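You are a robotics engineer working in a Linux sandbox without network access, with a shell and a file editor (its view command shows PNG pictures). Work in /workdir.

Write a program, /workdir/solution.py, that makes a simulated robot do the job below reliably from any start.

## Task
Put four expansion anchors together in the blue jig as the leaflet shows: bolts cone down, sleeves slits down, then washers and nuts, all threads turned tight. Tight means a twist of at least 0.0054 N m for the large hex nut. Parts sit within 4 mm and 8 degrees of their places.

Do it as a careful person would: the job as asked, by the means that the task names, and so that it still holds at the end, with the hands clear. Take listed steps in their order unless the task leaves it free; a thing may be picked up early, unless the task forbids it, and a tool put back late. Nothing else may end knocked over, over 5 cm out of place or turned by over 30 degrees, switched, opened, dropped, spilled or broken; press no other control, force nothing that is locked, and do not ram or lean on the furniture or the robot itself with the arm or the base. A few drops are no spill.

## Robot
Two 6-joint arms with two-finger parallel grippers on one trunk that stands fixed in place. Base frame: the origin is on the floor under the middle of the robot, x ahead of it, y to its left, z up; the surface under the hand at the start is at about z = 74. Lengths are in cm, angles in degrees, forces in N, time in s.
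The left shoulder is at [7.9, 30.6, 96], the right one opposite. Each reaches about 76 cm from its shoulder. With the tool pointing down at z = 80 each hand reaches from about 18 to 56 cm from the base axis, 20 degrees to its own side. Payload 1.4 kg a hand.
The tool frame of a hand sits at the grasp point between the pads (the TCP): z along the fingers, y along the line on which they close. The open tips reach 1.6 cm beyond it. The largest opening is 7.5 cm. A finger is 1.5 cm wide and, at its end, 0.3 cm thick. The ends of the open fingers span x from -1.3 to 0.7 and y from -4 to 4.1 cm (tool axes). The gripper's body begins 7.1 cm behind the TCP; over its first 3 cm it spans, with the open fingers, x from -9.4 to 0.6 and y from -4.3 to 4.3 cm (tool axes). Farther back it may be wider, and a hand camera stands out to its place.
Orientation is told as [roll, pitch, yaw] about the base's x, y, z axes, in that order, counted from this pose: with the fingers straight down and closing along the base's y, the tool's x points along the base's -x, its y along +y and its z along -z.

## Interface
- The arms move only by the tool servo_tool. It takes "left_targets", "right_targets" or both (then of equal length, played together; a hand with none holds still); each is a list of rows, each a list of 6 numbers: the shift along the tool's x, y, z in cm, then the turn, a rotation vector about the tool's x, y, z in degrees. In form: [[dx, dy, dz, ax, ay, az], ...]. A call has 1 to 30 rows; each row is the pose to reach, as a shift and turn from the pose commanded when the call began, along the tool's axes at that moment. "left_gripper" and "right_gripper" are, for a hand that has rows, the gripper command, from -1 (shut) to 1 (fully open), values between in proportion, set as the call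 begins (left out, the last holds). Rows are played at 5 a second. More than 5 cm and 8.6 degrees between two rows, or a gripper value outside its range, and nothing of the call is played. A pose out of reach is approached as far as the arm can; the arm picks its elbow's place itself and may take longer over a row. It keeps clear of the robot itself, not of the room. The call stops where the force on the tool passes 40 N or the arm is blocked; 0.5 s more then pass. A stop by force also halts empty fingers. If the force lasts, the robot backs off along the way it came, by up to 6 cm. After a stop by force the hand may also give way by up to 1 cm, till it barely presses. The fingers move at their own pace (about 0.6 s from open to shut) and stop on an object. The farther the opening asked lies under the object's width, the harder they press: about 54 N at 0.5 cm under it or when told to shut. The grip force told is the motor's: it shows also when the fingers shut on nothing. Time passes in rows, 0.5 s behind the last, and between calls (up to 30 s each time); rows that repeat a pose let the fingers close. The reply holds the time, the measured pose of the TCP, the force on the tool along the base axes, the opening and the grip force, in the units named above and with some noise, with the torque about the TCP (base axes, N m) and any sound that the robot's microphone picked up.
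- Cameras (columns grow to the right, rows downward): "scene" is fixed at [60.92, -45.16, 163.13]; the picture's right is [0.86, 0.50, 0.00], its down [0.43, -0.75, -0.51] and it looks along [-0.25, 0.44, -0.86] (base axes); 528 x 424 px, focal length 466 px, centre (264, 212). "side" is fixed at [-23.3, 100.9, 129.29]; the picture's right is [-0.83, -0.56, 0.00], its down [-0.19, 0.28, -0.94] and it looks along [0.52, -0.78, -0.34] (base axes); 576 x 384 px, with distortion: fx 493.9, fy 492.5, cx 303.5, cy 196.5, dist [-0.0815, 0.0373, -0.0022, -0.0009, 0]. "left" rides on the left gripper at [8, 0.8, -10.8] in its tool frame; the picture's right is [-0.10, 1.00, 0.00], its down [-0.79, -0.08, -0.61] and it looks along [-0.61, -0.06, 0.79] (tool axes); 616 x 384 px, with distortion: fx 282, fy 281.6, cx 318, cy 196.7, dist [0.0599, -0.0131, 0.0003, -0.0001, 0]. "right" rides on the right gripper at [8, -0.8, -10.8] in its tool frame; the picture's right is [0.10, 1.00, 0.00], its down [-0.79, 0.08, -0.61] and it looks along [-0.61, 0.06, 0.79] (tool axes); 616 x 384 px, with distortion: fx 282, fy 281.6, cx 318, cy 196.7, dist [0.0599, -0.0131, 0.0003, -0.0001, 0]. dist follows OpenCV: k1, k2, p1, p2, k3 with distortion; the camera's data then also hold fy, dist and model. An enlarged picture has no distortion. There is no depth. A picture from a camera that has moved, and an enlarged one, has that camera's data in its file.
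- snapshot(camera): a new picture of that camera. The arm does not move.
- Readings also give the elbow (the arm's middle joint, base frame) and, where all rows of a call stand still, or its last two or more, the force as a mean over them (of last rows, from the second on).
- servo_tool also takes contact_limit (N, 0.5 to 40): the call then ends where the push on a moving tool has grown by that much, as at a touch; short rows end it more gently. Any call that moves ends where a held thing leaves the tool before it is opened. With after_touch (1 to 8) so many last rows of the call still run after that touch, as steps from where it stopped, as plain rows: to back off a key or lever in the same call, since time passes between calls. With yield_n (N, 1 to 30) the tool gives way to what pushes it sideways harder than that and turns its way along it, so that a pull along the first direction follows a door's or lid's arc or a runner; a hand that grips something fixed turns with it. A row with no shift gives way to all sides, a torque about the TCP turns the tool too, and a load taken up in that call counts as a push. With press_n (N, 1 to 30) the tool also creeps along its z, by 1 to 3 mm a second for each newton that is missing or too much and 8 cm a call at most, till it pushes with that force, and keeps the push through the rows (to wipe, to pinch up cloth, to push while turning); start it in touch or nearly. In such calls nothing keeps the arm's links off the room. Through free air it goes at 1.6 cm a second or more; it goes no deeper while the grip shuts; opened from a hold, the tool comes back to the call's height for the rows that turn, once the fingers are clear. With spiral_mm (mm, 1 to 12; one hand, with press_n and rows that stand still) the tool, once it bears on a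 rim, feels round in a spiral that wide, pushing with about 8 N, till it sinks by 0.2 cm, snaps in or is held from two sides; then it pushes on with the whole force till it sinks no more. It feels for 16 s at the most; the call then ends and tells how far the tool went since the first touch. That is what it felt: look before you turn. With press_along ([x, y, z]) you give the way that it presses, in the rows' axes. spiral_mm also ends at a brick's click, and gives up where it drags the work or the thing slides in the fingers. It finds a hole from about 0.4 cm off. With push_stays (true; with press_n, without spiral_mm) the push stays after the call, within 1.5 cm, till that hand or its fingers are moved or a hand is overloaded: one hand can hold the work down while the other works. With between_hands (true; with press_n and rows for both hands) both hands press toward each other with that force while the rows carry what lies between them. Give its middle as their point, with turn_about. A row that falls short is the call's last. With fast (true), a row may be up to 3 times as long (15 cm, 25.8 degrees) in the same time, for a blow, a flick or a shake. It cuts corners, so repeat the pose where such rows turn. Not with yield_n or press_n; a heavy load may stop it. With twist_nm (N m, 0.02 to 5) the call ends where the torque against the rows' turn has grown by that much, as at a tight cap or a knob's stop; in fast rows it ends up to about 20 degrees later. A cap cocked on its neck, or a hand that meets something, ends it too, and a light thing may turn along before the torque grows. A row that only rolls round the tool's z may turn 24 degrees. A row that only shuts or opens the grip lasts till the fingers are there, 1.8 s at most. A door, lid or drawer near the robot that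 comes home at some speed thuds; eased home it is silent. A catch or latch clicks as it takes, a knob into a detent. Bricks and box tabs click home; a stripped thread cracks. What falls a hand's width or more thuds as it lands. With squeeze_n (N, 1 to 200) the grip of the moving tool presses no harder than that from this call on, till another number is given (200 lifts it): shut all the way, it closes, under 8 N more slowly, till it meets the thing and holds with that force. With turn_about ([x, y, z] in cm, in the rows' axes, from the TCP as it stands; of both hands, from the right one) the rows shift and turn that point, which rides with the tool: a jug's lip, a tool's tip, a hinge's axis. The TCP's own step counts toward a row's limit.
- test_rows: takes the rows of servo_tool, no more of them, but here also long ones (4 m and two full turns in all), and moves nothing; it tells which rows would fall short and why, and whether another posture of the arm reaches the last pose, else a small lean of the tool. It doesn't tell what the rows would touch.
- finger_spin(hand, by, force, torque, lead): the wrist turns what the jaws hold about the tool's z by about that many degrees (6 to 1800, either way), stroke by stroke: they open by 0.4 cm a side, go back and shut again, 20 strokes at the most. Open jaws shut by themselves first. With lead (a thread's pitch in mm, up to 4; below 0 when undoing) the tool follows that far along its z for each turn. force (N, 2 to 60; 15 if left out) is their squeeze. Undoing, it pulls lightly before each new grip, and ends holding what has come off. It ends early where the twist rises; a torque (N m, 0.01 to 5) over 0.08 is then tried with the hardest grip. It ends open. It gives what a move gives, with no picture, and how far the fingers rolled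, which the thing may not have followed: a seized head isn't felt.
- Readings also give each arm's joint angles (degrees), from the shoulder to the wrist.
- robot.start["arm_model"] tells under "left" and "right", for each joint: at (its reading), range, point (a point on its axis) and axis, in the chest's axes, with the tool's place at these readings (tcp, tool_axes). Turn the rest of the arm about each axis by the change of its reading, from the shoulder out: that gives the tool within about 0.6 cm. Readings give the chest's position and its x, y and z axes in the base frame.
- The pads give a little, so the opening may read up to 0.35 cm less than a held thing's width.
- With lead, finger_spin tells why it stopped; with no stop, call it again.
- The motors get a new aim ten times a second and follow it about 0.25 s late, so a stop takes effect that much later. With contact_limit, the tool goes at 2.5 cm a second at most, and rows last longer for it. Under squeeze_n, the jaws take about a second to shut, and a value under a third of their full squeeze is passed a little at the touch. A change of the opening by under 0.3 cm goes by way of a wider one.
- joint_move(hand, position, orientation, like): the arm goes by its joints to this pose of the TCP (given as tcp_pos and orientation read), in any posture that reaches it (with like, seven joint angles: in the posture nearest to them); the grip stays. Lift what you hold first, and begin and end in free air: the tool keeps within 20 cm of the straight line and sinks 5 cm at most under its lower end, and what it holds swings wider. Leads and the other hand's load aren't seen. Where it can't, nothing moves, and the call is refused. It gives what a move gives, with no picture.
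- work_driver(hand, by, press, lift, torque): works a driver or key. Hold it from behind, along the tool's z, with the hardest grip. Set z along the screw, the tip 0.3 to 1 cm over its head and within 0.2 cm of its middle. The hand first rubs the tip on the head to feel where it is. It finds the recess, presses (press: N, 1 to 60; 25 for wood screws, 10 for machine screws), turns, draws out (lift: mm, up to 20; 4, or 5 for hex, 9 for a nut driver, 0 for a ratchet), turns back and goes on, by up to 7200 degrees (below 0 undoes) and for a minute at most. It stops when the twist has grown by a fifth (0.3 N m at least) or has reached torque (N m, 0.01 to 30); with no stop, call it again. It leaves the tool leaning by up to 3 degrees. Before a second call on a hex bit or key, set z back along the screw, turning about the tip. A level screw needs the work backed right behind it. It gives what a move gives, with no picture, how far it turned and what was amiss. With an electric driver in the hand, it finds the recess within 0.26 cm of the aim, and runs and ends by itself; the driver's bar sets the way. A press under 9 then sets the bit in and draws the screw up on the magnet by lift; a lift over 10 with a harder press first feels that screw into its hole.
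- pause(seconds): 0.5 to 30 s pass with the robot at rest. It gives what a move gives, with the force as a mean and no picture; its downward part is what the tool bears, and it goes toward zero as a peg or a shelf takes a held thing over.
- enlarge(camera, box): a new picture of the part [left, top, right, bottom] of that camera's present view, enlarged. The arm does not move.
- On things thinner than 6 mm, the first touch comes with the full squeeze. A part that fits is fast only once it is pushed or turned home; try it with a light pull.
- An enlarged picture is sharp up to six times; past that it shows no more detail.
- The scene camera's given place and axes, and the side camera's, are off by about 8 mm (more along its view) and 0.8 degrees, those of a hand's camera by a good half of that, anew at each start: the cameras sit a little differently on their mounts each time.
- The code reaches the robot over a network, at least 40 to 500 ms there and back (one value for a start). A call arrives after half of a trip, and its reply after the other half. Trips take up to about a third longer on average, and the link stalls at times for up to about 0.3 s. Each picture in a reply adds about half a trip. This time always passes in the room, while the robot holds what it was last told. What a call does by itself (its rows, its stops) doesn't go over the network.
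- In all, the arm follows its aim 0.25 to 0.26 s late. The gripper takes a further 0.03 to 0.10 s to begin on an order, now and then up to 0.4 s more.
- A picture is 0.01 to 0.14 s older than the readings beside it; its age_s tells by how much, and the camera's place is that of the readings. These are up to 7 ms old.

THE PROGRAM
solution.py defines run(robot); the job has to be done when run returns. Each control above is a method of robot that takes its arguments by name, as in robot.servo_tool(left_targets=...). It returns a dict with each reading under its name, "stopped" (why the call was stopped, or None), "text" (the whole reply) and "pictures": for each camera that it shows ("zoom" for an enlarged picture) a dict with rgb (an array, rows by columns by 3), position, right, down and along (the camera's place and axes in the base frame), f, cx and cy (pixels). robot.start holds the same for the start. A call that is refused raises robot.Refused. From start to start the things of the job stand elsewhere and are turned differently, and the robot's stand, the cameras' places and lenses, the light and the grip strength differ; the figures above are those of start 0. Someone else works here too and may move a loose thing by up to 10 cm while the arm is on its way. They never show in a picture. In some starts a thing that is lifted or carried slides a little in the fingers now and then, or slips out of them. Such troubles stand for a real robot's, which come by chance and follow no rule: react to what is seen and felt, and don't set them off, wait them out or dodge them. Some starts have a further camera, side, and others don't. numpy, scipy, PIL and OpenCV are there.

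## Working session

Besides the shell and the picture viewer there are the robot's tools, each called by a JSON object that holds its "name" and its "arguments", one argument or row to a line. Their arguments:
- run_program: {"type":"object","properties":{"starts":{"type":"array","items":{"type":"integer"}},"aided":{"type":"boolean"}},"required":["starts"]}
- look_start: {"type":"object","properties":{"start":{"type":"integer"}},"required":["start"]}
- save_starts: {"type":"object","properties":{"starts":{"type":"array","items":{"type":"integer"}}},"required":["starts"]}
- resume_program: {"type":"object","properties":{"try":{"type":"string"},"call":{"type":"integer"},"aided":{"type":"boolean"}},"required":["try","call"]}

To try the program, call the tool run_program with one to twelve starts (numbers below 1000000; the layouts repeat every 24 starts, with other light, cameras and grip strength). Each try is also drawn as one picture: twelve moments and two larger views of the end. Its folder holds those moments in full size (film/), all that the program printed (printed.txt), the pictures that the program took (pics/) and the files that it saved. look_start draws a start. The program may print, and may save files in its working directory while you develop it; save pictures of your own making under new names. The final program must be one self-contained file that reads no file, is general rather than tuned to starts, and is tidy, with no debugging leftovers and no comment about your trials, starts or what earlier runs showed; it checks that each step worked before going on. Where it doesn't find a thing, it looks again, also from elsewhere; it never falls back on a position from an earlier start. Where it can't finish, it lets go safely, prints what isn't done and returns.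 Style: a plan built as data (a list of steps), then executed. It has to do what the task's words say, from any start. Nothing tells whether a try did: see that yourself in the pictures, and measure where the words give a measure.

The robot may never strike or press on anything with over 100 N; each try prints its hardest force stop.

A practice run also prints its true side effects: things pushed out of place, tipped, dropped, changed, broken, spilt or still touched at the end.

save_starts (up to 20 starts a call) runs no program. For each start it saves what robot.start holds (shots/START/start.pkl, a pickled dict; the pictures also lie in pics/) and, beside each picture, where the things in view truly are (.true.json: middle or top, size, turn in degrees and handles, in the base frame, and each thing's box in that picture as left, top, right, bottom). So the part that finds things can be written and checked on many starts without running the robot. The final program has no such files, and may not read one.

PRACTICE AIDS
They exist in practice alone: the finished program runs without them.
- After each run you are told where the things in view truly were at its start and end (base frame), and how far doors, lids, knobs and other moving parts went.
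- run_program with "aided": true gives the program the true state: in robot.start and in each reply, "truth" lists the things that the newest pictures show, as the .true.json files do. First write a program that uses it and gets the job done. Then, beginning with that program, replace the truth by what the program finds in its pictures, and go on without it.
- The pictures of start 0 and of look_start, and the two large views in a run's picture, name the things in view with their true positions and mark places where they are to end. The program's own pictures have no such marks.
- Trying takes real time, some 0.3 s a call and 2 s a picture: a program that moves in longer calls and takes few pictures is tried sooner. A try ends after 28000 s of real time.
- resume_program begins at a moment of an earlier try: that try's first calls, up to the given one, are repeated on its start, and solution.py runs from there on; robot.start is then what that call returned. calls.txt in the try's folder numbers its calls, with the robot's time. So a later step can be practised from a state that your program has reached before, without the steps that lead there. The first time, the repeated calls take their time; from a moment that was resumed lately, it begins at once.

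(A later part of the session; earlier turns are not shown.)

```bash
        sides = {"bolt tray": table.cells[..., 1] > 18, "sleeve tray": table.cells[..., 1] < 18}
        trays, leaflet = [Thing(name, table.tray(name, side)) for name, side in sides.items()], table.leaflet()
        if leaflet is None or any(tray.pose is None for tray in trays):
            raise Trouble("the trays and the leaflet were not all found")
        bench.trays, bench.leaflet, bench.front = trays, leaflet, table.front()
        bench.loose = [part for tray in trays for part in tray_load(tray)]
        for view, tray in itertools.product(views[:len(OVERVIEW)], trays):
            fit = self.see(left, view, tray, 2.5, 6, (2.0, 0.5))
            if fit and fit.count > 110:
                left.note(view, tray, fit)
        self.circle(left, trays[0], 3, rough=False)
        self.calibrate(left)

        views = self.circle(right, trays[1], 5, rough=True)
        self.calibrate(right)
        right.wood = table_tint(views)
        self.hunt("nut", len(HOLES))

    # -- the parts

    def examine(self, arm, part, reach, turn):
        """Looks closely for a part within `reach` cm and `turn` degrees of its pose, and corrects that."""
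        kind, middle = KINDS[part.kind], part.middle
        view = arm.look(part.hull, reach + 0.3)
        step = 3 if part.lying else 6
        yaws = list(range(-turn, turn + 1, step)) if part.lying or part.kind == "nut" else [0]
        starts = []
        for flip in (0, 180) if part.lying and part.kind == "bolt" else (0,):
            poses = [turned(part.pose, middle, Z * (yaw + flip)) for yaw in yaws]
            starts.append(search(view, kind.shape, poses, max(0.06, reach / 20), reach * X, reach * Y)[1])
        fit = max((Fit(view, kind.shape, T, doubt(T, apply(T, Z * kind.length / 2), (0.5 * X, 0.5 * Y, 5 * Z),
                                                  (0.4 * X, 0.4 * Y, 0.08 * Z))) for T in starts),
                  key=lambda fit: fit.score)
        if fit.score < GOOD or fit.count < 25:
            return False
        part.pose = fit.pose if part.lying else flat(*fit.place[:2], yaw_of(fit.pose), fit.place[2])
        if part.lying and part.kind == "sleeve" and not slits_at_origin(view, part.pose):
            part.pose = turned(part.pose, part.middle, Z * 180)
        return True

    def spot(self, arm, view, kind, wanted):
        """Adds the parts of a kind that a wide picture, just taken, shows and that are not yet known."""
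        bench = self.bench
        known = bench.anchor_hulls() + [bench.jig_hull(), bench.leaflet_hull()] + [part.hull for part in bench.loose]
        for _, T in scan(view.without(known, 0.35), arm.wood, KINDS[kind].shape, rest_poses(kind), 4):
            part = Part(kind, T)
            part.pose = shifted(T, Z * (bench.floor(part.middle) - TABLE))
            if (len(bench.parts(kind)) < wanted and self.examine(arm, part, 1.0, 9 if part.lying else 30)
                    and all(norm(part.middle - other.middle) > 1.2 for other in bench.loose)):
                bench.loose.append(part)

    def hunt(self, kind, wanted, turns=(0,)):
        """Looks over the table, tile by tile, until so many loose parts of a kind are known."""
        for turn in turns:
            tiles = [np.r_[tile, TABLE] for tile in TILES]
            arm = self.left if self.missed[1] > 12 else self.right
            while tiles and len(self.bench.parts(kind)) < wanted:
                owners = [self.left if tile[1] > 12 else self.right for tile in tiles]
                k = np.argmin([norm(tile - self.missed) + 22 * (owner is not arm) for tile, owner in zip(tiles, owners)])
                arm, at = owners[k], tiles.pop(k)
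                view = self.face(arm, at, 27, turn)
                if view:
                    self.spot(arm, view, kind, wanted)


E
cat > dev/src/i_fitter.py <<'E'
# ------------------------------------------------------------------- fitting

BOLT_END = above(BOLT, 8.5)
# Sideways offsets (cm) of one try after another at getting a part onto its place.
TRIES = [(0, 0), (0, 0), (0.15, 0), (-0.15, 0), (0, 0.15), (0, -0.15)]


class Fitter(Scout):
    """Does the steps of the plan."""

    def __init__(self, robot):
        super().__init__(robot)
        self.home = None            # where the jig stood
        self.failures = 0           # of the step at hand

    def fitter_of(self, kind):
        return self.left if kind == "bolt" else self.right

    # -- taking a part

    def choose(self, part, hole):
        """A grasp of a part and whether it can go from there straight to a hole."""
        choices = grasps(self.bench, self.arms, part)
        if not choices:
            raise Trouble(f"no hand can take the {part.kind} at {np.round(part.middle[:2])}")
        choices = choices[min(self.failures // 2, len(choices) - 1):]
        for grasp in choices[:8] if hole is not None else []:
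            if grasp.cost < choices[0].cost + 1.0 and placing(
                    self.bench, grasp.arm, part.kind, inv(grasp.pose) @ part.pose, hole) is not None:
                return grasp, True
        return choices[0], False

    def pick(self, part, hole=None):
        """Takes up a part. Returns the arm and whether it can take the part straight to the hole."""
        bench, kind = self.bench, KINDS[part.kind]
        grasp, direct = self.choose(part, hole)
        for _ in range(3):
            arm, before = grasp.arm, grasp.pose
            self.travel(arm, shifted(grasp.pose, Z * (grasp.clear + 4)), grasp.gap)
            self.find_part(arm, part)
            grasp, direct = self.choose(part, hole)
            far, turn = apart(before, grasp.pose)
            if grasp.arm is arm and far < 2.5 and turn < 12:
                break
        else:
            raise Trouble(f"the {part.kind} did not keep its place")
        low = shifted(grasp.pose, Z * (grasp.clear + 0.9))
        arm.line(low, 1.5, gap=grasp.gap)
        arm.settle(low, within=0.12, tries=2)
        held = inv(grasp.pose) @ part.pose
        before = part.middle
        if not self.examine(arm, part, 0.7, 6):
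            raise Trouble(f"the {part.kind} was gone when the hand came near")
        pose = shifted(grasp.pose, part.middle - before)
        arm.line(shifted(pose, Z * 0.5), 0.8)
        arm.settle(shifted(pose, Z * 0.5), within=0.12, tries=2)
        arm.line(pose, 0.5)
        arm.settle(pose, within=0.12, tries=1)
        held = shifted(held, (inv(arm.tool) @ pose)[:3, 3] * (1, 0, 1))
        arm.grip(0, squeeze_n=kind.squeeze)
        if not -0.35 < arm.gap - kind.width < 0.12:
            gap = arm.gap
            arm.grip(grasp.gap, squeeze_n=200)
            arm.line(low, 1.0)
            raise Trouble(f"the fingers shut to {gap:.2f} cm on the {part.kind}")
        bench.loose.remove(part)
        arm.load = Part(part.kind, held)
        arm.line(shifted(pose, Z * 3), 0.8, rest=0)
        self.check_load(arm)
        return arm, direct

    def find_part(self, arm, part):
        """Makes sure of a part's place from above it."""
        bench, view = self.bench, None
        tray = bench.tray_at(part.middle, 3.0)
        if tray:
            view = arm.look()
            fit = self.see(arm, view, tray)
            if fit:
                bench.move(tray, fit.pose)
        if self.examine(arm, part, 1.6, 9 if part.lying else 30):
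            return
        if tray and not fit:
            self.find_again(arm, tray)
            if self.failures < 2:
                raise Trouble(f"the {tray.kind} was not seen where it had been")
        bench.loose.remove(part)
        self.missed = part.middle
        raise Trouble(f"the {part.kind} is no longer where it was")

    def feel(self, arm, view):
        """Measures how the part lies in the fingers."""
        shape, T = KINDS[arm.load.kind].shape, view.tool @ arm.load.pose
        x, y, z = view.tool[:3, :3].T
        pads, best = apply(view.tool, (-0.3, 0, 1.0)), None
        for reach, angles in ((0.25, (0,)), (1.2, range(-30, 31, 3))):
            start = search(view, shape, [turned(T, pads, y * angle) for angle in angles], max(0.05, reach / 15),
                           reach * x, reach * z)[1]
            guess = T if best is None else start
            fit = Fit(view, shape, guess, doubt(guess, pads, (2.5 * y, 0.7 * x, 0.7 * z), (0.2 * x, 0.2 * z, 0.04 * y)),
                      start=start)
            if best is None or fit.score > best.score + 0.05:
                best = fit
            if best.score > 0.8:
                break
        if best.score < 0.5:
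            raise Trouble(f"the {arm.load.kind} does not show in the fingers")
        arm.load.pose = inv(view.tool) @ best.pose

    def release(self, arm):
        """Opens the fingers and raises them clear of the part."""
        top, kind = apply(arm.tool, arm.load.hull)[:, 2].max(), KINDS[arm.load.kind]
        arm.load = None
        arm.grip(kind.width + 1.4, squeeze_n=200)
        arm.line(shifted(arm.tool, Z * (top + 2.5 - apply(arm.tool, PAD)[:, 2].min())), 1.2)

    # -- moving a part to a handier place

    def set_down(self, arm, lying, keep_out=()):
        """Puts the held part on a free spot of the table, handy for the arm that fits such parts."""
        bench, part = self.bench, arm.load
        kind, fitter = KINDS[part.kind], self.fitter_of(part.kind)
        spots = table_cells(1.5).reshape(-1, 3)
        spots = spots[(spots[:, 0] > max(bench.front + 5, 24)) & (abs(spots[:, 1]) < 36)]
        areas = [block(tray.pose, 0, 0, *TRAY_HALF[tray.kind], 1) for tray in bench.trays]
        space = beside(spots, np.vstack([bench.blocks(floors=False), *areas, *keep_out])).min(1)
        space -= kind.length / 2 if lying else kind.radius
        costs = (0.5 * np.maximum(4.5 - space, 0) ** 2 + 0.02 * np.linalg.norm(spots - arm.place, axis=1)
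                 + 0.15 * np.maximum(np.linalg.norm((spots - fitter.base)[:, :2], axis=1) - 42, 0)
                 + 0.3 * np.maximum(np.linalg.norm((spots - arm.base)[:, :2], axis=1) - 47, 0))
        blocks, balls = bench.blocks(), hand_balls(kind.width + 1.4)

        def resting(spot, yaw):
            return lying_pose(part.kind, (*spot[:2], TABLE + kind.radius), yaw) if lying else flat(*spot[:2], yaw)

        def choices():
            for spot in spots[np.argsort(costs)[:400:3]]:
                facing = bearing(spot - (fitter if lying else arm).base)
                for turn in (0, 30, -30, 60, -60, 90, -90):
                    if lying:
                        yield resting(spot, facing + turn + 180)
                    else:
                        yield resting(spot, facing + turn - bearing(-inv(part.pose)[:3, 0]))

        for goal in choices():
            T = goal @ inv(part.pose)
            if room(T, balls, blocks) > 0.2 and arm.ease(T) > 3 and arm.ease(shifted(T, Z * 4)) > 0:
                break
        else:
            raise Trouble(f"there is no free spot for the {part.kind}")
        self.travel(arm, shifted(T, Z * 3))
        self.feel(arm, arm.look(apply(arm.tool, part.hull), 0.8))
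        T = frame(T[:3, :3], goal[:3, 3] - T[:3, :3] @ part.pose[:3, 3]) if lying else self.upright(T, part, goal[:3, 3])
        T = shifted(T, Z * (TABLE - apply(T, part.hull)[:, 2].min()))
        arm.line(shifted(T, Z * 0.8), 1.0)
        arm.line(shifted(T, -Z * 0.4), 0.4)
        self.check_load(arm)
        laid = Part(part.kind, arm.tool @ part.pose)
        laid.pose = resting(laid.middle, bearing(laid.pose[:3, 2 if lying else 0]))
        self.release(arm)
        self.missed = laid.middle
        if self.examine(arm, laid, 1.6, 9 if lying else 30):
            bench.loose.append(laid)

    @staticmethod
    def upright(T, part, at):
        """The tool pose nearest to T that stands a held part upright at a point."""
        pose = T @ part.pose
        axis = pose[:3, 2]
        tilt = unit(np.cross(axis, Z) + 1e-9) * math.degrees(math.acos(min(axis[2], 1.0)))
        return shifted(turned(T, pose[:3, 3], tilt), at - pose[:3, 3])

    # -- putting a part in its place

    def bolt_end(self, view, jig, hole):
        """The middle of the upper end of the bolt in a hole, or None."""
        T = jig @ frame(p=(HOLES[hole], 0, KINDS["bolt"].seat))
        start = search(view, BOLT_END, [T], 0.04, 0.9 * X, 0.9 * Y)[1]
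        fit = Fit(view, BOLT_END, start, [0.1, 0.1, 0, 0.3, 0.3, 0.03])
        return apply(fit.pose, Z * KINDS["bolt"].length) if fit.score > GOOD and fit.count > 14 else None

    def hover(self, arm, pose):
        """From the pose at the mouth, the one above it from which the camera sees the bolt's end."""
        part = arm.load
        kind, sight = KINDS[part.kind], apply(pose, part.pose[:3, 3] - arm.mount[:3, 3]) - pose[:3, 3]
        if part.kind == "bolt":
            aside = np.zeros(3)
        elif pose[2, 0] > 0.35:
            aside = 3.3 * pose[:3, 1]
        else:
            slope = norm(sight[:2]) / (kind.hover - sight[2])
            aside = unit(sight * (1, 1, 0)) * max(0.0, kind.radius + 0.75 - kind.hover * slope)
        return shifted(pose, Z * kind.hover + aside)

    def aim(self, arm, hole):
        """Lines the held part up over its place. Returns the tool pose at the mouth, and the jig's pose."""
        part = arm.load
        for _ in range(3):
            pose = placing(self.bench, arm, part.kind, part.pose, hole)
            if pose is None:
                raise Trouble(f"the {arm.side} hand cannot bring the {part.kind} upright to its place")
            self.travel(arm, self.hover(arm, pose))
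            jig = self.see_jig(arm)
            for _ in range(2):
                mouth, hull = apply(jig, (HOLES[hole], 0, mouth_height(part.kind))), apply(arm.tool, part.hull)
                view = arm.look(hull if part.kind == "bolt" else np.vstack([hull, mouth + drum(0.9, 0, 0)]), 0.5)
                self.feel(arm, view)
                end = mouth if part.kind == "bolt" else self.bolt_end(
                    view.without([apply(view.tool, part.hull)], 0.05), jig, hole)
                pose = self.upright(view.tool, part, mouth if end is None else end)
                far, turn = apart(view.tool, self.hover(arm, pose))
                if turn > 8:
                    break
                if end is not None and far < 0.8 and turn < 2.5:
                    return pose, jig
                arm.line(shifted(self.hover(arm, pose), Z * 0.5 * (end is None)), 1.0)
        raise Trouble(f"the {part.kind} could not be lined up with its place")

    def lower(self, arm, pose, depth):
        """Goes down from the mouth by a depth. Returns how far the hand followed."""
        arm.line(shifted(pose, -Z * depth), 0.4)
        self.check_load(arm)
        return pose[2, 3] - arm.place[2]

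    def slide_on(self, arm, pose, axis):
        """Takes a bolt, sleeve or washer down from its mouth to its seat, which lies on `axis`."""
        name = arm.load.kind
        depth = mouth_height(name) - KINDS[name].seat
        if self.lower(arm, pose, 1.45) < 0.65:
            return False
        if name == "washer":
            return True
        pose = shifted(pose, (axis - apply(pose, arm.load.place)) * (1, 1, 0))
        if name == "sleeve":
            arm.line(shifted(pose, -Z * (BOLT_TIP - 0.5)), 1.0, rest=0)
        for radius in (0.15, 0.3, 0.45):
            if self.lower(arm, pose, depth) > depth - 0.7:
                return True
            arm.play([shifted(pose, radius * level(angle) - Z * (depth - 0.5)) for angle in range(0, 400, 40)])
        return self.lower(arm, pose, depth) > depth - 0.7

    def start_thread(self, arm, pose):
        """Presses the nut on the bolt and gives it a first turn. A light pull tells whether it has taken."""
        end = apply(pose, arm.load.place)
        self.lower(arm, pose, 0.8)
        poses = [turned(pose, end, -Z * angle) for angle in range(8, FIRST_TURN + 1, 8)]
        arm.play([shifted(T, -Z * 0.8) for T in poses + poses[-1:]])
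        pose = poses[-1]
        arm.line(shifted(pose, Z * 1.7), 0.35)
        self.check_load(arm)
        nut, drop = apply(arm.tool, arm.load.place), BOLT_TIP - KINDS["washer"].seat
        view = arm.look(np.vstack([end + drum(1.2, -drop, 0), nut + drum(1.1, 0, 1)]), 0.3)
        view = view.without([apply(view.tool, arm.load.hull), nut + drum(0.6, -2.5, 0)], 0.05)
        stays, follows = (search(view, WASHER, [flat(*nut[:2], 0, z - drop)], 0.04, 0.2 * X, 0.2 * Y)[0]
                          for z in (end[2], nut[2]))
        if follows > stays:
            self.lower(arm, pose, 0.2)
        return follows > stays

    def put(self, arm, hole):
        """Puts the held part in its place and looks whether it sits there."""
        kind = arm.load.kind
        for offset in TRIES:
            pose, jig = self.aim(arm, hole)
            pose = shifted(pose, (*offset, 0))
            arm.line(shifted(pose, Z * 0.4), 0.8)
            arm.settle(shifted(pose, Z * 0.4), arm.load.place, within=0.06)
            if (self.start_thread(arm, pose) if kind == "nut"
                    else self.slide_on(arm, pose, apply(jig, (HOLES[hole], 0, 0)))):
                break
            arm.line(shifted(frame(arm.tool[:3, :3], pose[:3, 3]) if kind != "nut" else arm.tool, Z * 1.5), 0.8)
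        else:
            raise Trouble(f"the {kind} did not go onto its place")
        self.release(arm)
        self.missed = self.bench.hole(hole)
        if kind != "nut" and not self.seated(arm, kind, hole, jig):
            raise Trouble(f"the {kind} does not sit in its place")
        self.bench.fitted[hole].append(kind)

    def seated(self, arm, kind, hole, jig):
        """Whether a bolt, sleeve or washer shows at its seat."""
        view = arm.look(apply(jig, (HOLES[hole], 0, BOLT_TIP)) + drum(1.2, -2, 0), 0.7)
        end = self.bolt_end(view, jig, hole)
        if end is None or kind == "bolt":
            return end is not None
        shape = above(KINDS[kind].shape, KINDS[kind].length - 1.0)
        view = view.without([end + drum(0.58, -1.1, 0)], 0.03)
        start = search(view, shape, [flat(*end[:2], 0, end[2] - BOLT_TIP + KINDS[kind].seat)], 0.04, 0.2 * X, 0.2 * Y)[1]
        return Fit(view, shape, start, [0.3, 0.3, 0, 0.08, 0.08, 0.05]).score > 0.5

    def fit(self, kind, hole):
        """Fits one part: takes it, by way of a handier spot if need be, and puts it in its place."""
        bench = self.bench
        for _ in range(4):
            arm = next((arm for arm in self.arms if arm.load), None)
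            if arm:
                lying = kind in ("bolt", "sleeve") and abs(arm.load.pose[2, 2]) < 0.85 and arm.load.pose[0, 2] > 0
                if self.failures % 3 == 2 or placing(bench, arm, kind, arm.load.pose, hole) is None:
                    self.set_down(arm, lying)
                    continue
                return self.put(arm, hole)
            self.hunt(kind, 1, (0, 50, -50))
            if not bench.parts(kind):
                raise Trouble(f"no {kind} was found")
            self.pick(min(bench.parts(kind), key=lambda part: part.middle[1]), hole)
        raise Trouble(f"the {kind} did not come to its place")

    # -- running a nut down

    def read_nut(self, arm, hole, height):
        """The pose of the nut on an anchor, expected at a height, and the depth of the bolt's end in it."""
        at = self.bench.hole(hole, height)
        view = arm.look(at + drum(1.1, 0, 1), 0.9)
        start = search(view, nut_shape, [flat(*at[:2], yaw, at[2]) for yaw in range(0, 60, 6)], 0.05, 0.8 * X, 0.8 * Y)[1]
        fit = Fit(view, nut_shape, start, [1, 1, 5, 0.3, 0.3, 0.1])
        if fit.score < GOOD:
            raise Trouble("the nut does not show on its anchor")
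        return fit.pose, tip_depth(view, fit.pose)

    def tighten(self, hole):
        """Runs a nut down until the twist rises and the bolt's end is level with it, then turns it hard."""
        bench, seat = self.bench, KINDS["nut"].seat
        held = frame(attitude(0).T, (0, 0, TIP + 0.4))
        choices = [(arm, placing(bench, arm, "nut", held, hole)) for arm in (self.right, self.left)]
        arm, pose = next(((arm, pose) for arm, pose in choices if pose is not None), (None, None))
        if arm is None:
            raise Trouble("no hand reaches the nut")
        heading, height, stiff = bearing(-pose[:3, 0]), BOLT_TIP - 0.06, False
        self.travel(arm, shifted(pose, Z * 2.5), 3.4)
        self.see_jig(arm)
        for _ in range(10):
            nut, depth = self.read_nut(arm, hole, height)
            R = attitude(heading + wrap(yaw_of(nut) - heading, 60))
            pose = frame(R, nut[:3, 3] + Z * (0.4 + TIP))
            arm.line(shifted(pose, Z * 1.2), 1.0, rest=0, gap=3.4)
            arm.line(pose, 0.6)
            arm.settle(pose, within=0.1, tries=2)
            if stiff and depth < 0.17:
                break
            arm.take(self.robot.finger_spin(hand=arm.side, by=600, lead=10 * PITCH, torque=0.03))
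            arm.resume()
            stiff = "twist" in arm.text
            height = seat if stiff else max(seat, height - PITCH * 600 / 360)
            arm.line(shifted(arm.tool, Z * 2), 1.0, gap=3.4)
        else:
            raise Trouble("the nut did not come down")
        arm.grip(0, squeeze_n=200)
        poses = [turned(shifted(pose, -Z * 1.5), nut[:3, 3], -Z * angle) for angle in range(0, 91, 6)]
        arm.line(poses[0], 0.5)
        arm.play(poses + poses[-1:])
        arm.line(shifted(poses[-1], Z * 1.5), 0.5)
        arm.grip(3.4)
        arm.line(shifted(poses[-1], Z * 4), 1.0)
        if self.read_nut(arm, hole, seat)[1] > 0.17:
            raise Trouble("the nut is not down")

    # -- sliding the jig

    def slide(self, goals):
        """Slides the jig to one of some goals, after clearing its way."""
        bench, arm = self.bench, self.left
        for _ in range(6):
            for way, parts in jig_routes(bench, arm, goals(bench.jig.pose)):
                grip = jig_grip(bench, arm, way)
                if grip is not None:
                    break
            else:
                raise Trouble("there is no way for the jig")
            if not parts:
                break
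            lane = [block(flat(*state), 0, 0, JIG_LENGTH / 2, JIG_WIDTH / 2, 0) for state in way]
            self.set_down(self.pick(parts[0])[0], parts[0].lying, lane)
        self.travel(arm, shifted(bench.jig.pose @ grip, Z * 9), FULL_GAP)
        jig = self.see_jig(arm)
        pose = flat(*jig[:2, 3], yaw_of(jig), jig[2, 3]) @ grip
        arm.line(shifted(pose, Z * 3), 1.5, rest=0)
        arm.line(pose, 0.8)
        arm.settle(pose, within=0.12, tries=3)
        arm.grip(0, squeeze_n=200)
        if abs(arm.gap - JIG_WIDTH) < 0.4:
            arm.lag, push = np.zeros(3), np.zeros(3)
            height = jig[2, 3] + 0.5
            arm.play([flat(*state, height) @ grip for state in np.repeat(way, 2, 0)[:-1] / 2 + np.repeat(way, 2, 0)[1:] / 2]
                     + [flat(*way[-1], height) @ grip] * 2)
            for _ in range(4):
                now = arm.tool @ inv(grip)
                miss = np.r_[way[-1, :2] - now[:2, 3], wrap(way[-1, 2] - yaw_of(now))]
                if norm(miss * (1, 1, 0.2)) < 0.7:
                    break
                push = np.clip(push + 0.8 * miss, (-3, -3, -12), (3, 3, 12))
                arm.line(flat(*(way[-1] + push), height) @ grip, 0.6, rest=2)
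            bench.jig = Thing("jig", bench.jig.pose)
            bench.move(bench.jig, arm.tool @ inv(grip))
            arm.resume()
            arm.line(arm.tool, rest=2)
        arm.grip(FULL_GAP)
        arm.line(shifted(arm.tool, Z * 9), 1.5)
        self.see_jig(arm)
        if norm((bench.jig.place - flat(*way[-1])[:3, 3])[:2]) > 2.2 or abs(wrap(yaw_of(bench.jig.pose) - way[-1, 2])) > 10:
            raise Trouble("the jig did not come along")

    def fetch_jig(self):
        """Brings the jig before the robot, where both hands reach all its holes."""
        bench = self.bench

        def goals(jig):
            turns = [wrap(90 - yaw_of(jig), 180) + more for more in (-180, 0, 180)]
            return [(0.08 * abs(x - 29) + 0.1 * abs(y + 3), x, y, turn)
                    for x in range(25, 36) for y in (-7, -5, -3, -1) for turn in turns if abs(turn) < 170]

        x, y = bench.jig.place[:2]
        if self.home is None:
            self.home = bench.jig.pose
        if not (25 < x < 35 and -8 < y < 0 and abs(wrap(yaw_of(bench.jig.pose) - 90, 180)) < 12):
            self.slide(goals)
        if yaw_of(bench.jig.pose) < 0:
            bench.jig, self.home = Thing("jig", bench.jig.pose @ flat(0, 0, 180, 0)), self.home @ flat(0, 0, 180, 0)
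        for arm, count in ((self.left, 2), (self.right, 4)):
            self.circle(arm, bench.jig, count, rough=False)
            self.calibrate(arm)

    def return_jig(self):
        """Slides the jig back to where it stood."""
        def goals(jig):
            turn = wrap(yaw_of(self.home) - yaw_of(jig))
            return [(0.3 * math.hypot(dx, dy) + 0.05 * abs(more), self.home[0, 3] + dx, self.home[1, 3] + dy, turn + more)
                    for dx, dy, more in itertools.product((-1.5, 0, 1.5), (-1.5, 0, 1.5), (-8, 0, 8))]

        far, turn = apart(self.bench.jig.pose, self.home)
        if far > 3 or turn > 15:
            self.slide(goals)

    def inspect(self):
        """Looks whether all four anchors stand in the jig with their nuts down."""
        for hole in range(len(HOLES)):
            at = self.bench.hole(hole, BOLT_TIP)
            if not self.face(self.left, at, 20):
                raise Trouble("an anchor is out of sight")
            if self.read_nut(self.left, hole, KINDS["nut"].seat)[1] > 0.2:
                raise Trouble("a nut is not down")

    # -- after trouble

    def recover(self):
        """Frees the fingers of whatever they hold but should not."""
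        for arm in self.arms:
            if not arm.load and not arm.resting and arm.gap > 0.7:
                arm.grip(min(arm.gap + 1.0, FULL_GAP), squeeze_n=200)

    def withdraw(self):
        """Lays down what is held and takes the hands away."""
        for arm in self.arms:
            if arm.load:
                self.set_down(arm, arm.load.kind in ("bolt", "sleeve") and arm.load.pose[0, 2] > 0.5)
        for arm in self.arms:
            self.rest(arm)


E
cat > dev/src/j_run.py <<'E'
# ------------------------------------------------------------------ the plan

PLAN = ([("survey",), ("fetch_jig",)]
        + [("fit", kind, hole) for kind in ("bolt", "sleeve", "washer") for hole in range(len(HOLES))]
        + [step for hole in range(len(HOLES)) for step in (("fit", "nut", hole), ("tighten", hole))]
        + [("return_jig",), ("inspect",)])
ATTEMPTS = 8


def describe(step):
    return " ".join(str(word).replace("_", " ") for word in step)


def attempt(job, step):
    """Does one step, trying again after trouble. Tells whether it is done."""
    for job.failures in range(ATTEMPTS):
        try:
            if job.failures:
                job.recover()
            getattr(job, step[0])(*step[1:])
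            return True
        except (Trouble, job.robot.Refused) as trouble:
            print(f"{describe(step)}: {trouble}")
    return False


def run(robot):
    job = Fitter(robot)
    undone = list(itertools.dropwhile(functools.partial(attempt, job), PLAN))
    attempt(job, ("withdraw",))
    print("Not done: " + ", ".join(map(describe, undone)) if undone else "All four anchors are together and tight.")
E
python3 - <<'E'
p='/workdir/dev/src/b_view.py'; s=open(p).read()
s=s.replace('''    def without(self, points, margin=0.0):
        """A copy of the picture with one more thing masked."""
        other = copy.copy(self)
        other.hidden = self.hidden.copy()
        other.hide(points, margin)
''','''    def without(self, hulls, margin):
        """A copy of the picture with some more things masked."""
        other = copy.copy(self)
        other.hidden = self.hidden.copy()
        for hull in hulls:
            other.hide(hull, margin)
''')
s=s.replace('''        hull = cv2.convexHull(np.clip(self.project(points), -9000, 9000).astype(np.int32))
        cv2.fillConvexPoly(self.hidden, hull, 1)
        grow = int(2 * margin * self.scale(np.mean(points, 0)))
''','''        hull = cv2.convexHull(np.clip(self.project(points), -9000, 9000).astype(np.int32))
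        cv2.fillConvexPoly(self.hidden, hull, 1)
        grow = int(2 * margin * min(self.scale(np.mean(points, 0)), self.focal[0] / 5))
''')
open(p,'w').write(s)
p='/workdir/dev/src/g_plan.py'; s=open(p).read()
s=s.replace("def placing(bench, arm, kind, held, hole, turn=0):","def placing(bench, arm, kind, held, hole):").replace("and to turn it clockwise by `turn`.","and to give a nut its first turn.").replace("range(turn // 15 + 1)","range(FIRST_TURN // 15 + 1 if kind == \"nut\" else 1)")
open(p,'w').write(s)
E
cat > dev/src/x_dev.py <<'E'

import pickle, time, sys, os
np.set_printoptions(suppress=True,precision=2,linewidth=170)
class _D: log=None; n=0; k=0; t=0; t0=time.time(); depth=0; rb=None; pics=True
def log(*a):
    if _D.log: print(f'{_D.n:4d} {_D.t:5.0f}s',' '*_D.depth+' '.join(str(x) for x in a).replace('\n',' '),file=_D.log,flush=True)
def say(*a): print(*a); log(*a)
class Logged:
    def __init__(s,robot,n=0):
        s.r=robot; s.start=robot.start; s.Refused=robot.Refused; _D.n=n; _D.rb=s; _D.log=open('log.txt','w'); os.makedirs('fits',exist_ok=True); s.truth=None
    def __getattr__(s,name):
        def call(**kw):
            try: r=getattr(s.r,name)(**kw)
            except s.Refused as e: log('REFUSED',name,e); raise
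            _D.n+=1; _D.t=r.get('time',_D.t); s.last=r; s.truth=r.get('truth',s.truth)
            extra=[l for l in r['text'].split('\n') if not l.startswith(('left_','right_','time','chest')) and 'joints allow' not in l and l.strip()]
            if name not in('snapshot','enlarge') and (r.get('stopped') or extra): log(f'[{name}]',r.get('stopped') or '',' '.join(extra)[:400])
            return r
        return call
def _caller(k=2):
    f=sys._getframe(k); names=[]
    while f and len(names)<2:
        if not f.f_code.co_name.startswith(('<','_')): names.append(f.f_code.co_name)
        f=f.f_back
    return '<'.join(names)
_fit=Fit.__init__; _search=search
def _fitlog(self,views,shape,*a,**k):
    _fit(self,views,shape,*a,**k)
    if not _D.log: return
    v=views[-1] if isinstance(views,list) else views; _D.k+=1; who=_caller(); u=unnudge(self.pose)
    log(f'fit#{_D.k} {who} {self.score:.2f} n{self.count} at',u[3:],f'yaw {yaw_of(self.pose):.0f} tilt {math.degrees(math.acos(min(1,self.pose[2,2]))):.1f}',f's{getattr(_D,"s",0):.2f}')
    im=v.rgb.copy(); im[v.hidden>0]=im[v.hidden>0]*.75+np.array([0,40,0])
    for p in outline(v,shape,self.pose)[1]: cv2.circle(im,tuple(np.round(p).astype(int).tolist()),1,(255,0,0),-1)
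    cv2.putText(im,f'#{_D.k} {who} {self.score:.2f}',(3,14),0,.5,(255,255,0),1,cv2.LINE_AA)
    cv2.imwrite(f'fits/{_D.k:04d}.jpg',im[...,::-1],[cv2.IMWRITE_JPEG_QUALITY,85])
Fit.__init__=_fitlog
def search(*a):
    r=_search(*a); _D.s=r[0]
    if _caller().startswith('start_thread'): log('search',round(r[0],2),r[1][:3,3])
    return r
def _brief(x):
    if isinstance(x,Arm): return x.side
    if isinstance(x,Thing): return f'{x.kind}@{x.middle if isinstance(x,Part) else x.place}'
    if isinstance(x,Grasp): return f'grasp({x.arm.side} {_brief(x.pose)} gap {x.gap:.1f} cost {x.cost:.1f})'
    if isinstance(x,np.ndarray) and x.shape==(4,4): return f'{x[:3,3]}h{bearing(-x[:3,0]):.0f}l{math.degrees(math.asin(np.clip(-x[2,0],-1,1))):.0f}'
    if isinstance(x,(tuple,list)): return '('+', '.join(_brief(y) for y in x[:4])+')'
    if isinstance(x,(View,Fit)) or callable(x): return type(x).__name__
    if isinstance(x,dict): return '('+', '.join(_brief(y) for y in x.values())+')'
    if isinstance(x,float): return f'{x:.2f}'
    return str(x)
def _trace(owner,name,result=False,quiet=False):
    f=getattr(owner,name) if owner else globals()[name]
    def _g(*a,**k):
        if not quiet: log(name,*[_brief(x) for x in a[1:]]); _D.depth+=1
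        try: r=f(*a,**k)
        finally: _D.depth-=not quiet
        if result: log(name,'->',_brief(r))
        return r
    if owner: setattr(owner,name,_g)
    else: globals()[name]=_g
for _n in'fly circle find_again hunt pick put set_down tighten slide release'.split(): _trace(Fitter,_n)
for _n in'choose aim lower slide_on start_thread seated'.split(): _trace(Fitter,_n,True,True)
_trace(Arm,'calibrate',True,True); _trace(None,'tip_depth',True,True); _trace(None,'slits_at_origin',True,True)
_grip=Arm.grip; _scan=scan; _feel=Fitter.feel
def _griplog(s,gap,**k): _grip(s,gap,**k); log(f'grip {gap:.1f} -> {s.gap:.2f} at',s.place,'lag',s.lag)
Arm.grip=_griplog
def scan(*a):
    r=_scan(*a); log('scan',*[f'{s:.2f}{T[:2,3]}' for s,T in r]); return r
def _feellog(s,arm,view):
    b=arm.load.pose; _feel(s,arm,view); d=arm.load.pose; log('felt shift',d[:3,3]-b[:3,3],'turn',unrot(d[:3,:3]@b[:3,:3].T))
Fitter.feel=_feellog
def _pack(x,memo):
    if isinstance(x,(Arm,Thing,Bench,Fitter)):
        if id(x) not in memo:
            memo[id(x)]=d={'__c':type(x).__name__}; d.update({k:_pack(v,memo) for k,v in x.__dict__.items() if k!='robot'})
        return memo[id(x)]
    if isinstance(x,(list,tuple)): return type(x)(_pack(y,memo) for y in x)
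    return x
def _unpack(x,memo,robot):
    if isinstance(x,dict) and '__c' in x:
        if id(x) not in memo:
            c=globals()[x['__c']]; memo[id(x)]=o=c.__new__(c); o.__dict__.update({k:_unpack(v,memo,robot) for k,v in x.items() if k!='__c'})
            if isinstance(o,(Arm,Fitter)): o.robot=robot
        return memo[id(x)]
    if isinstance(x,(list,tuple)): return type(x)(_unpack(y,memo,robot) for y in x)
    return x
_attempt=attempt; _run=run; _print=print
def attempt(job,step):
    k=PLAN.index(step) if step in PLAN else 99
    pickle.dump((_D.n,_pack(job,{})),open(f'ck{k:02d}.pkl','wb')); log(f'===== step {k}',step,f'real {time.time()-_D.t0:.0f} cpu {time.process_time():.0f}')
    return _attempt(job,step)
def print(*a,**k):
    _print(*a,**k)
    if not k: log('PRINT',*a)
def revive(robot,run,k):
    import glob
    n,d=pickle.load(open(glob.glob(f'/workdir/runs/{run}/ck{k:02d}.pkl')[0],'rb')); robot=Logged(robot,n) if robot else None
    job=_unpack(d,{},robot)
    if robot:
        for a in job.arms: a.take(robot.start)
    return job
def steps(job,a,b):
    for step in PLAN[a:b]:
        if not attempt(job,step): break
    pickle.dump((_D.n,_pack(job,{})),open(f'ck{b:02d}.pkl','wb')); print(f'calls {_D.n} sim {_D.t:.0f} real {time.time()-_D.t0:.0f} cpu {time.process_time():.0f}')
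def run(robot):
    _run(Logged(robot)); print(f'calls {_D.n} sim {_D.t:.0f} real {time.time()-_D.t0:.0f} cpu {time.process_time():.0f}')
E
cat > dev/fits.py <<'E'
import sys,glob,cv2,numpy as np
d=glob.glob(f'/workdir/runs/{sys.argv[1]}*')[0]; ks=[]
for a in sys.argv[2:]:
    if a[0]=='p': ks+=sorted(glob.glob(f'{d}/pics/{int(a[1:]):03d}_*.png'))
    else: ks+=[f'{d}/fits/{k:04d}.jpg' for k in (range(int(a.split('-')[0]),int(a.split('-')[1])+1) if '-' in a else [int(a)])]
ims=[cv2.resize(cv2.imread(k),(616,384)) for k in ks]; c=min(len(ims),2 if len(ims)==4 else 3 if len(ims)<10 else 4); r=-(-len(ims)//c); M=np.zeros((r*384,c*616,3),np.uint8)
for k,i in enumerate(ims): M[k//c*384:k//c*384+384,k%c*616:k%c*616+616]=i
if M.shape[1]>1600: M=cv2.resize(M,None,fx=1600/M.shape[1],fy=1600/M.shape[1],interpolation=cv2.INTER_AREA)
cv2.imwrite('/workdir/dev/m.png',M)
E
cat > dev/part.py <<'E'
def run(robot): steps(Fitter(Logged(robot)),0,3)
E
bash dev/build.sh part.py && cat > dev/t20.py <<'E'
exec(open('/workdir/dev/lib.py').read())
L=Arm(FakeRobot(0),'left'); B=Bench()
for at,h,l in OVERVIEW+SECOND_VIEWS:
    T=viewpoint(np.r_[at,TABLE],h,l,34); print(at,T[:3,3],round(L.ease(T)),round(room(T,hand_balls(3.),B.blocks()),1))
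E
python3 dev/t20.py
```

```text
(40, 22) [35.26 22.   94.82] 17 9.2
(42, 46) [33.72 46.   93.69] 29 8.0
(51, 22) [38.81 22.   91.53] 49 5.9
(48, -6) [39.03  4.69 90.16] 57 4.5
(32, 6) [32.   12.53 94.33] 22 8.7
(36, 8) [32.37 11.04 94.82] 16 9.2
(34, 34) [30.37 30.96 94.82] 20 9.2
(46, 10) [36.64 13.41 92.89] 37 7.2
(44, 32) [42.38 36.45 94.82] 15 3.9
(32, 20) [33.62 24.45 94.82] 20 9.2
(34, -6) [29.83  5.46 91.53] 42 5.9
```

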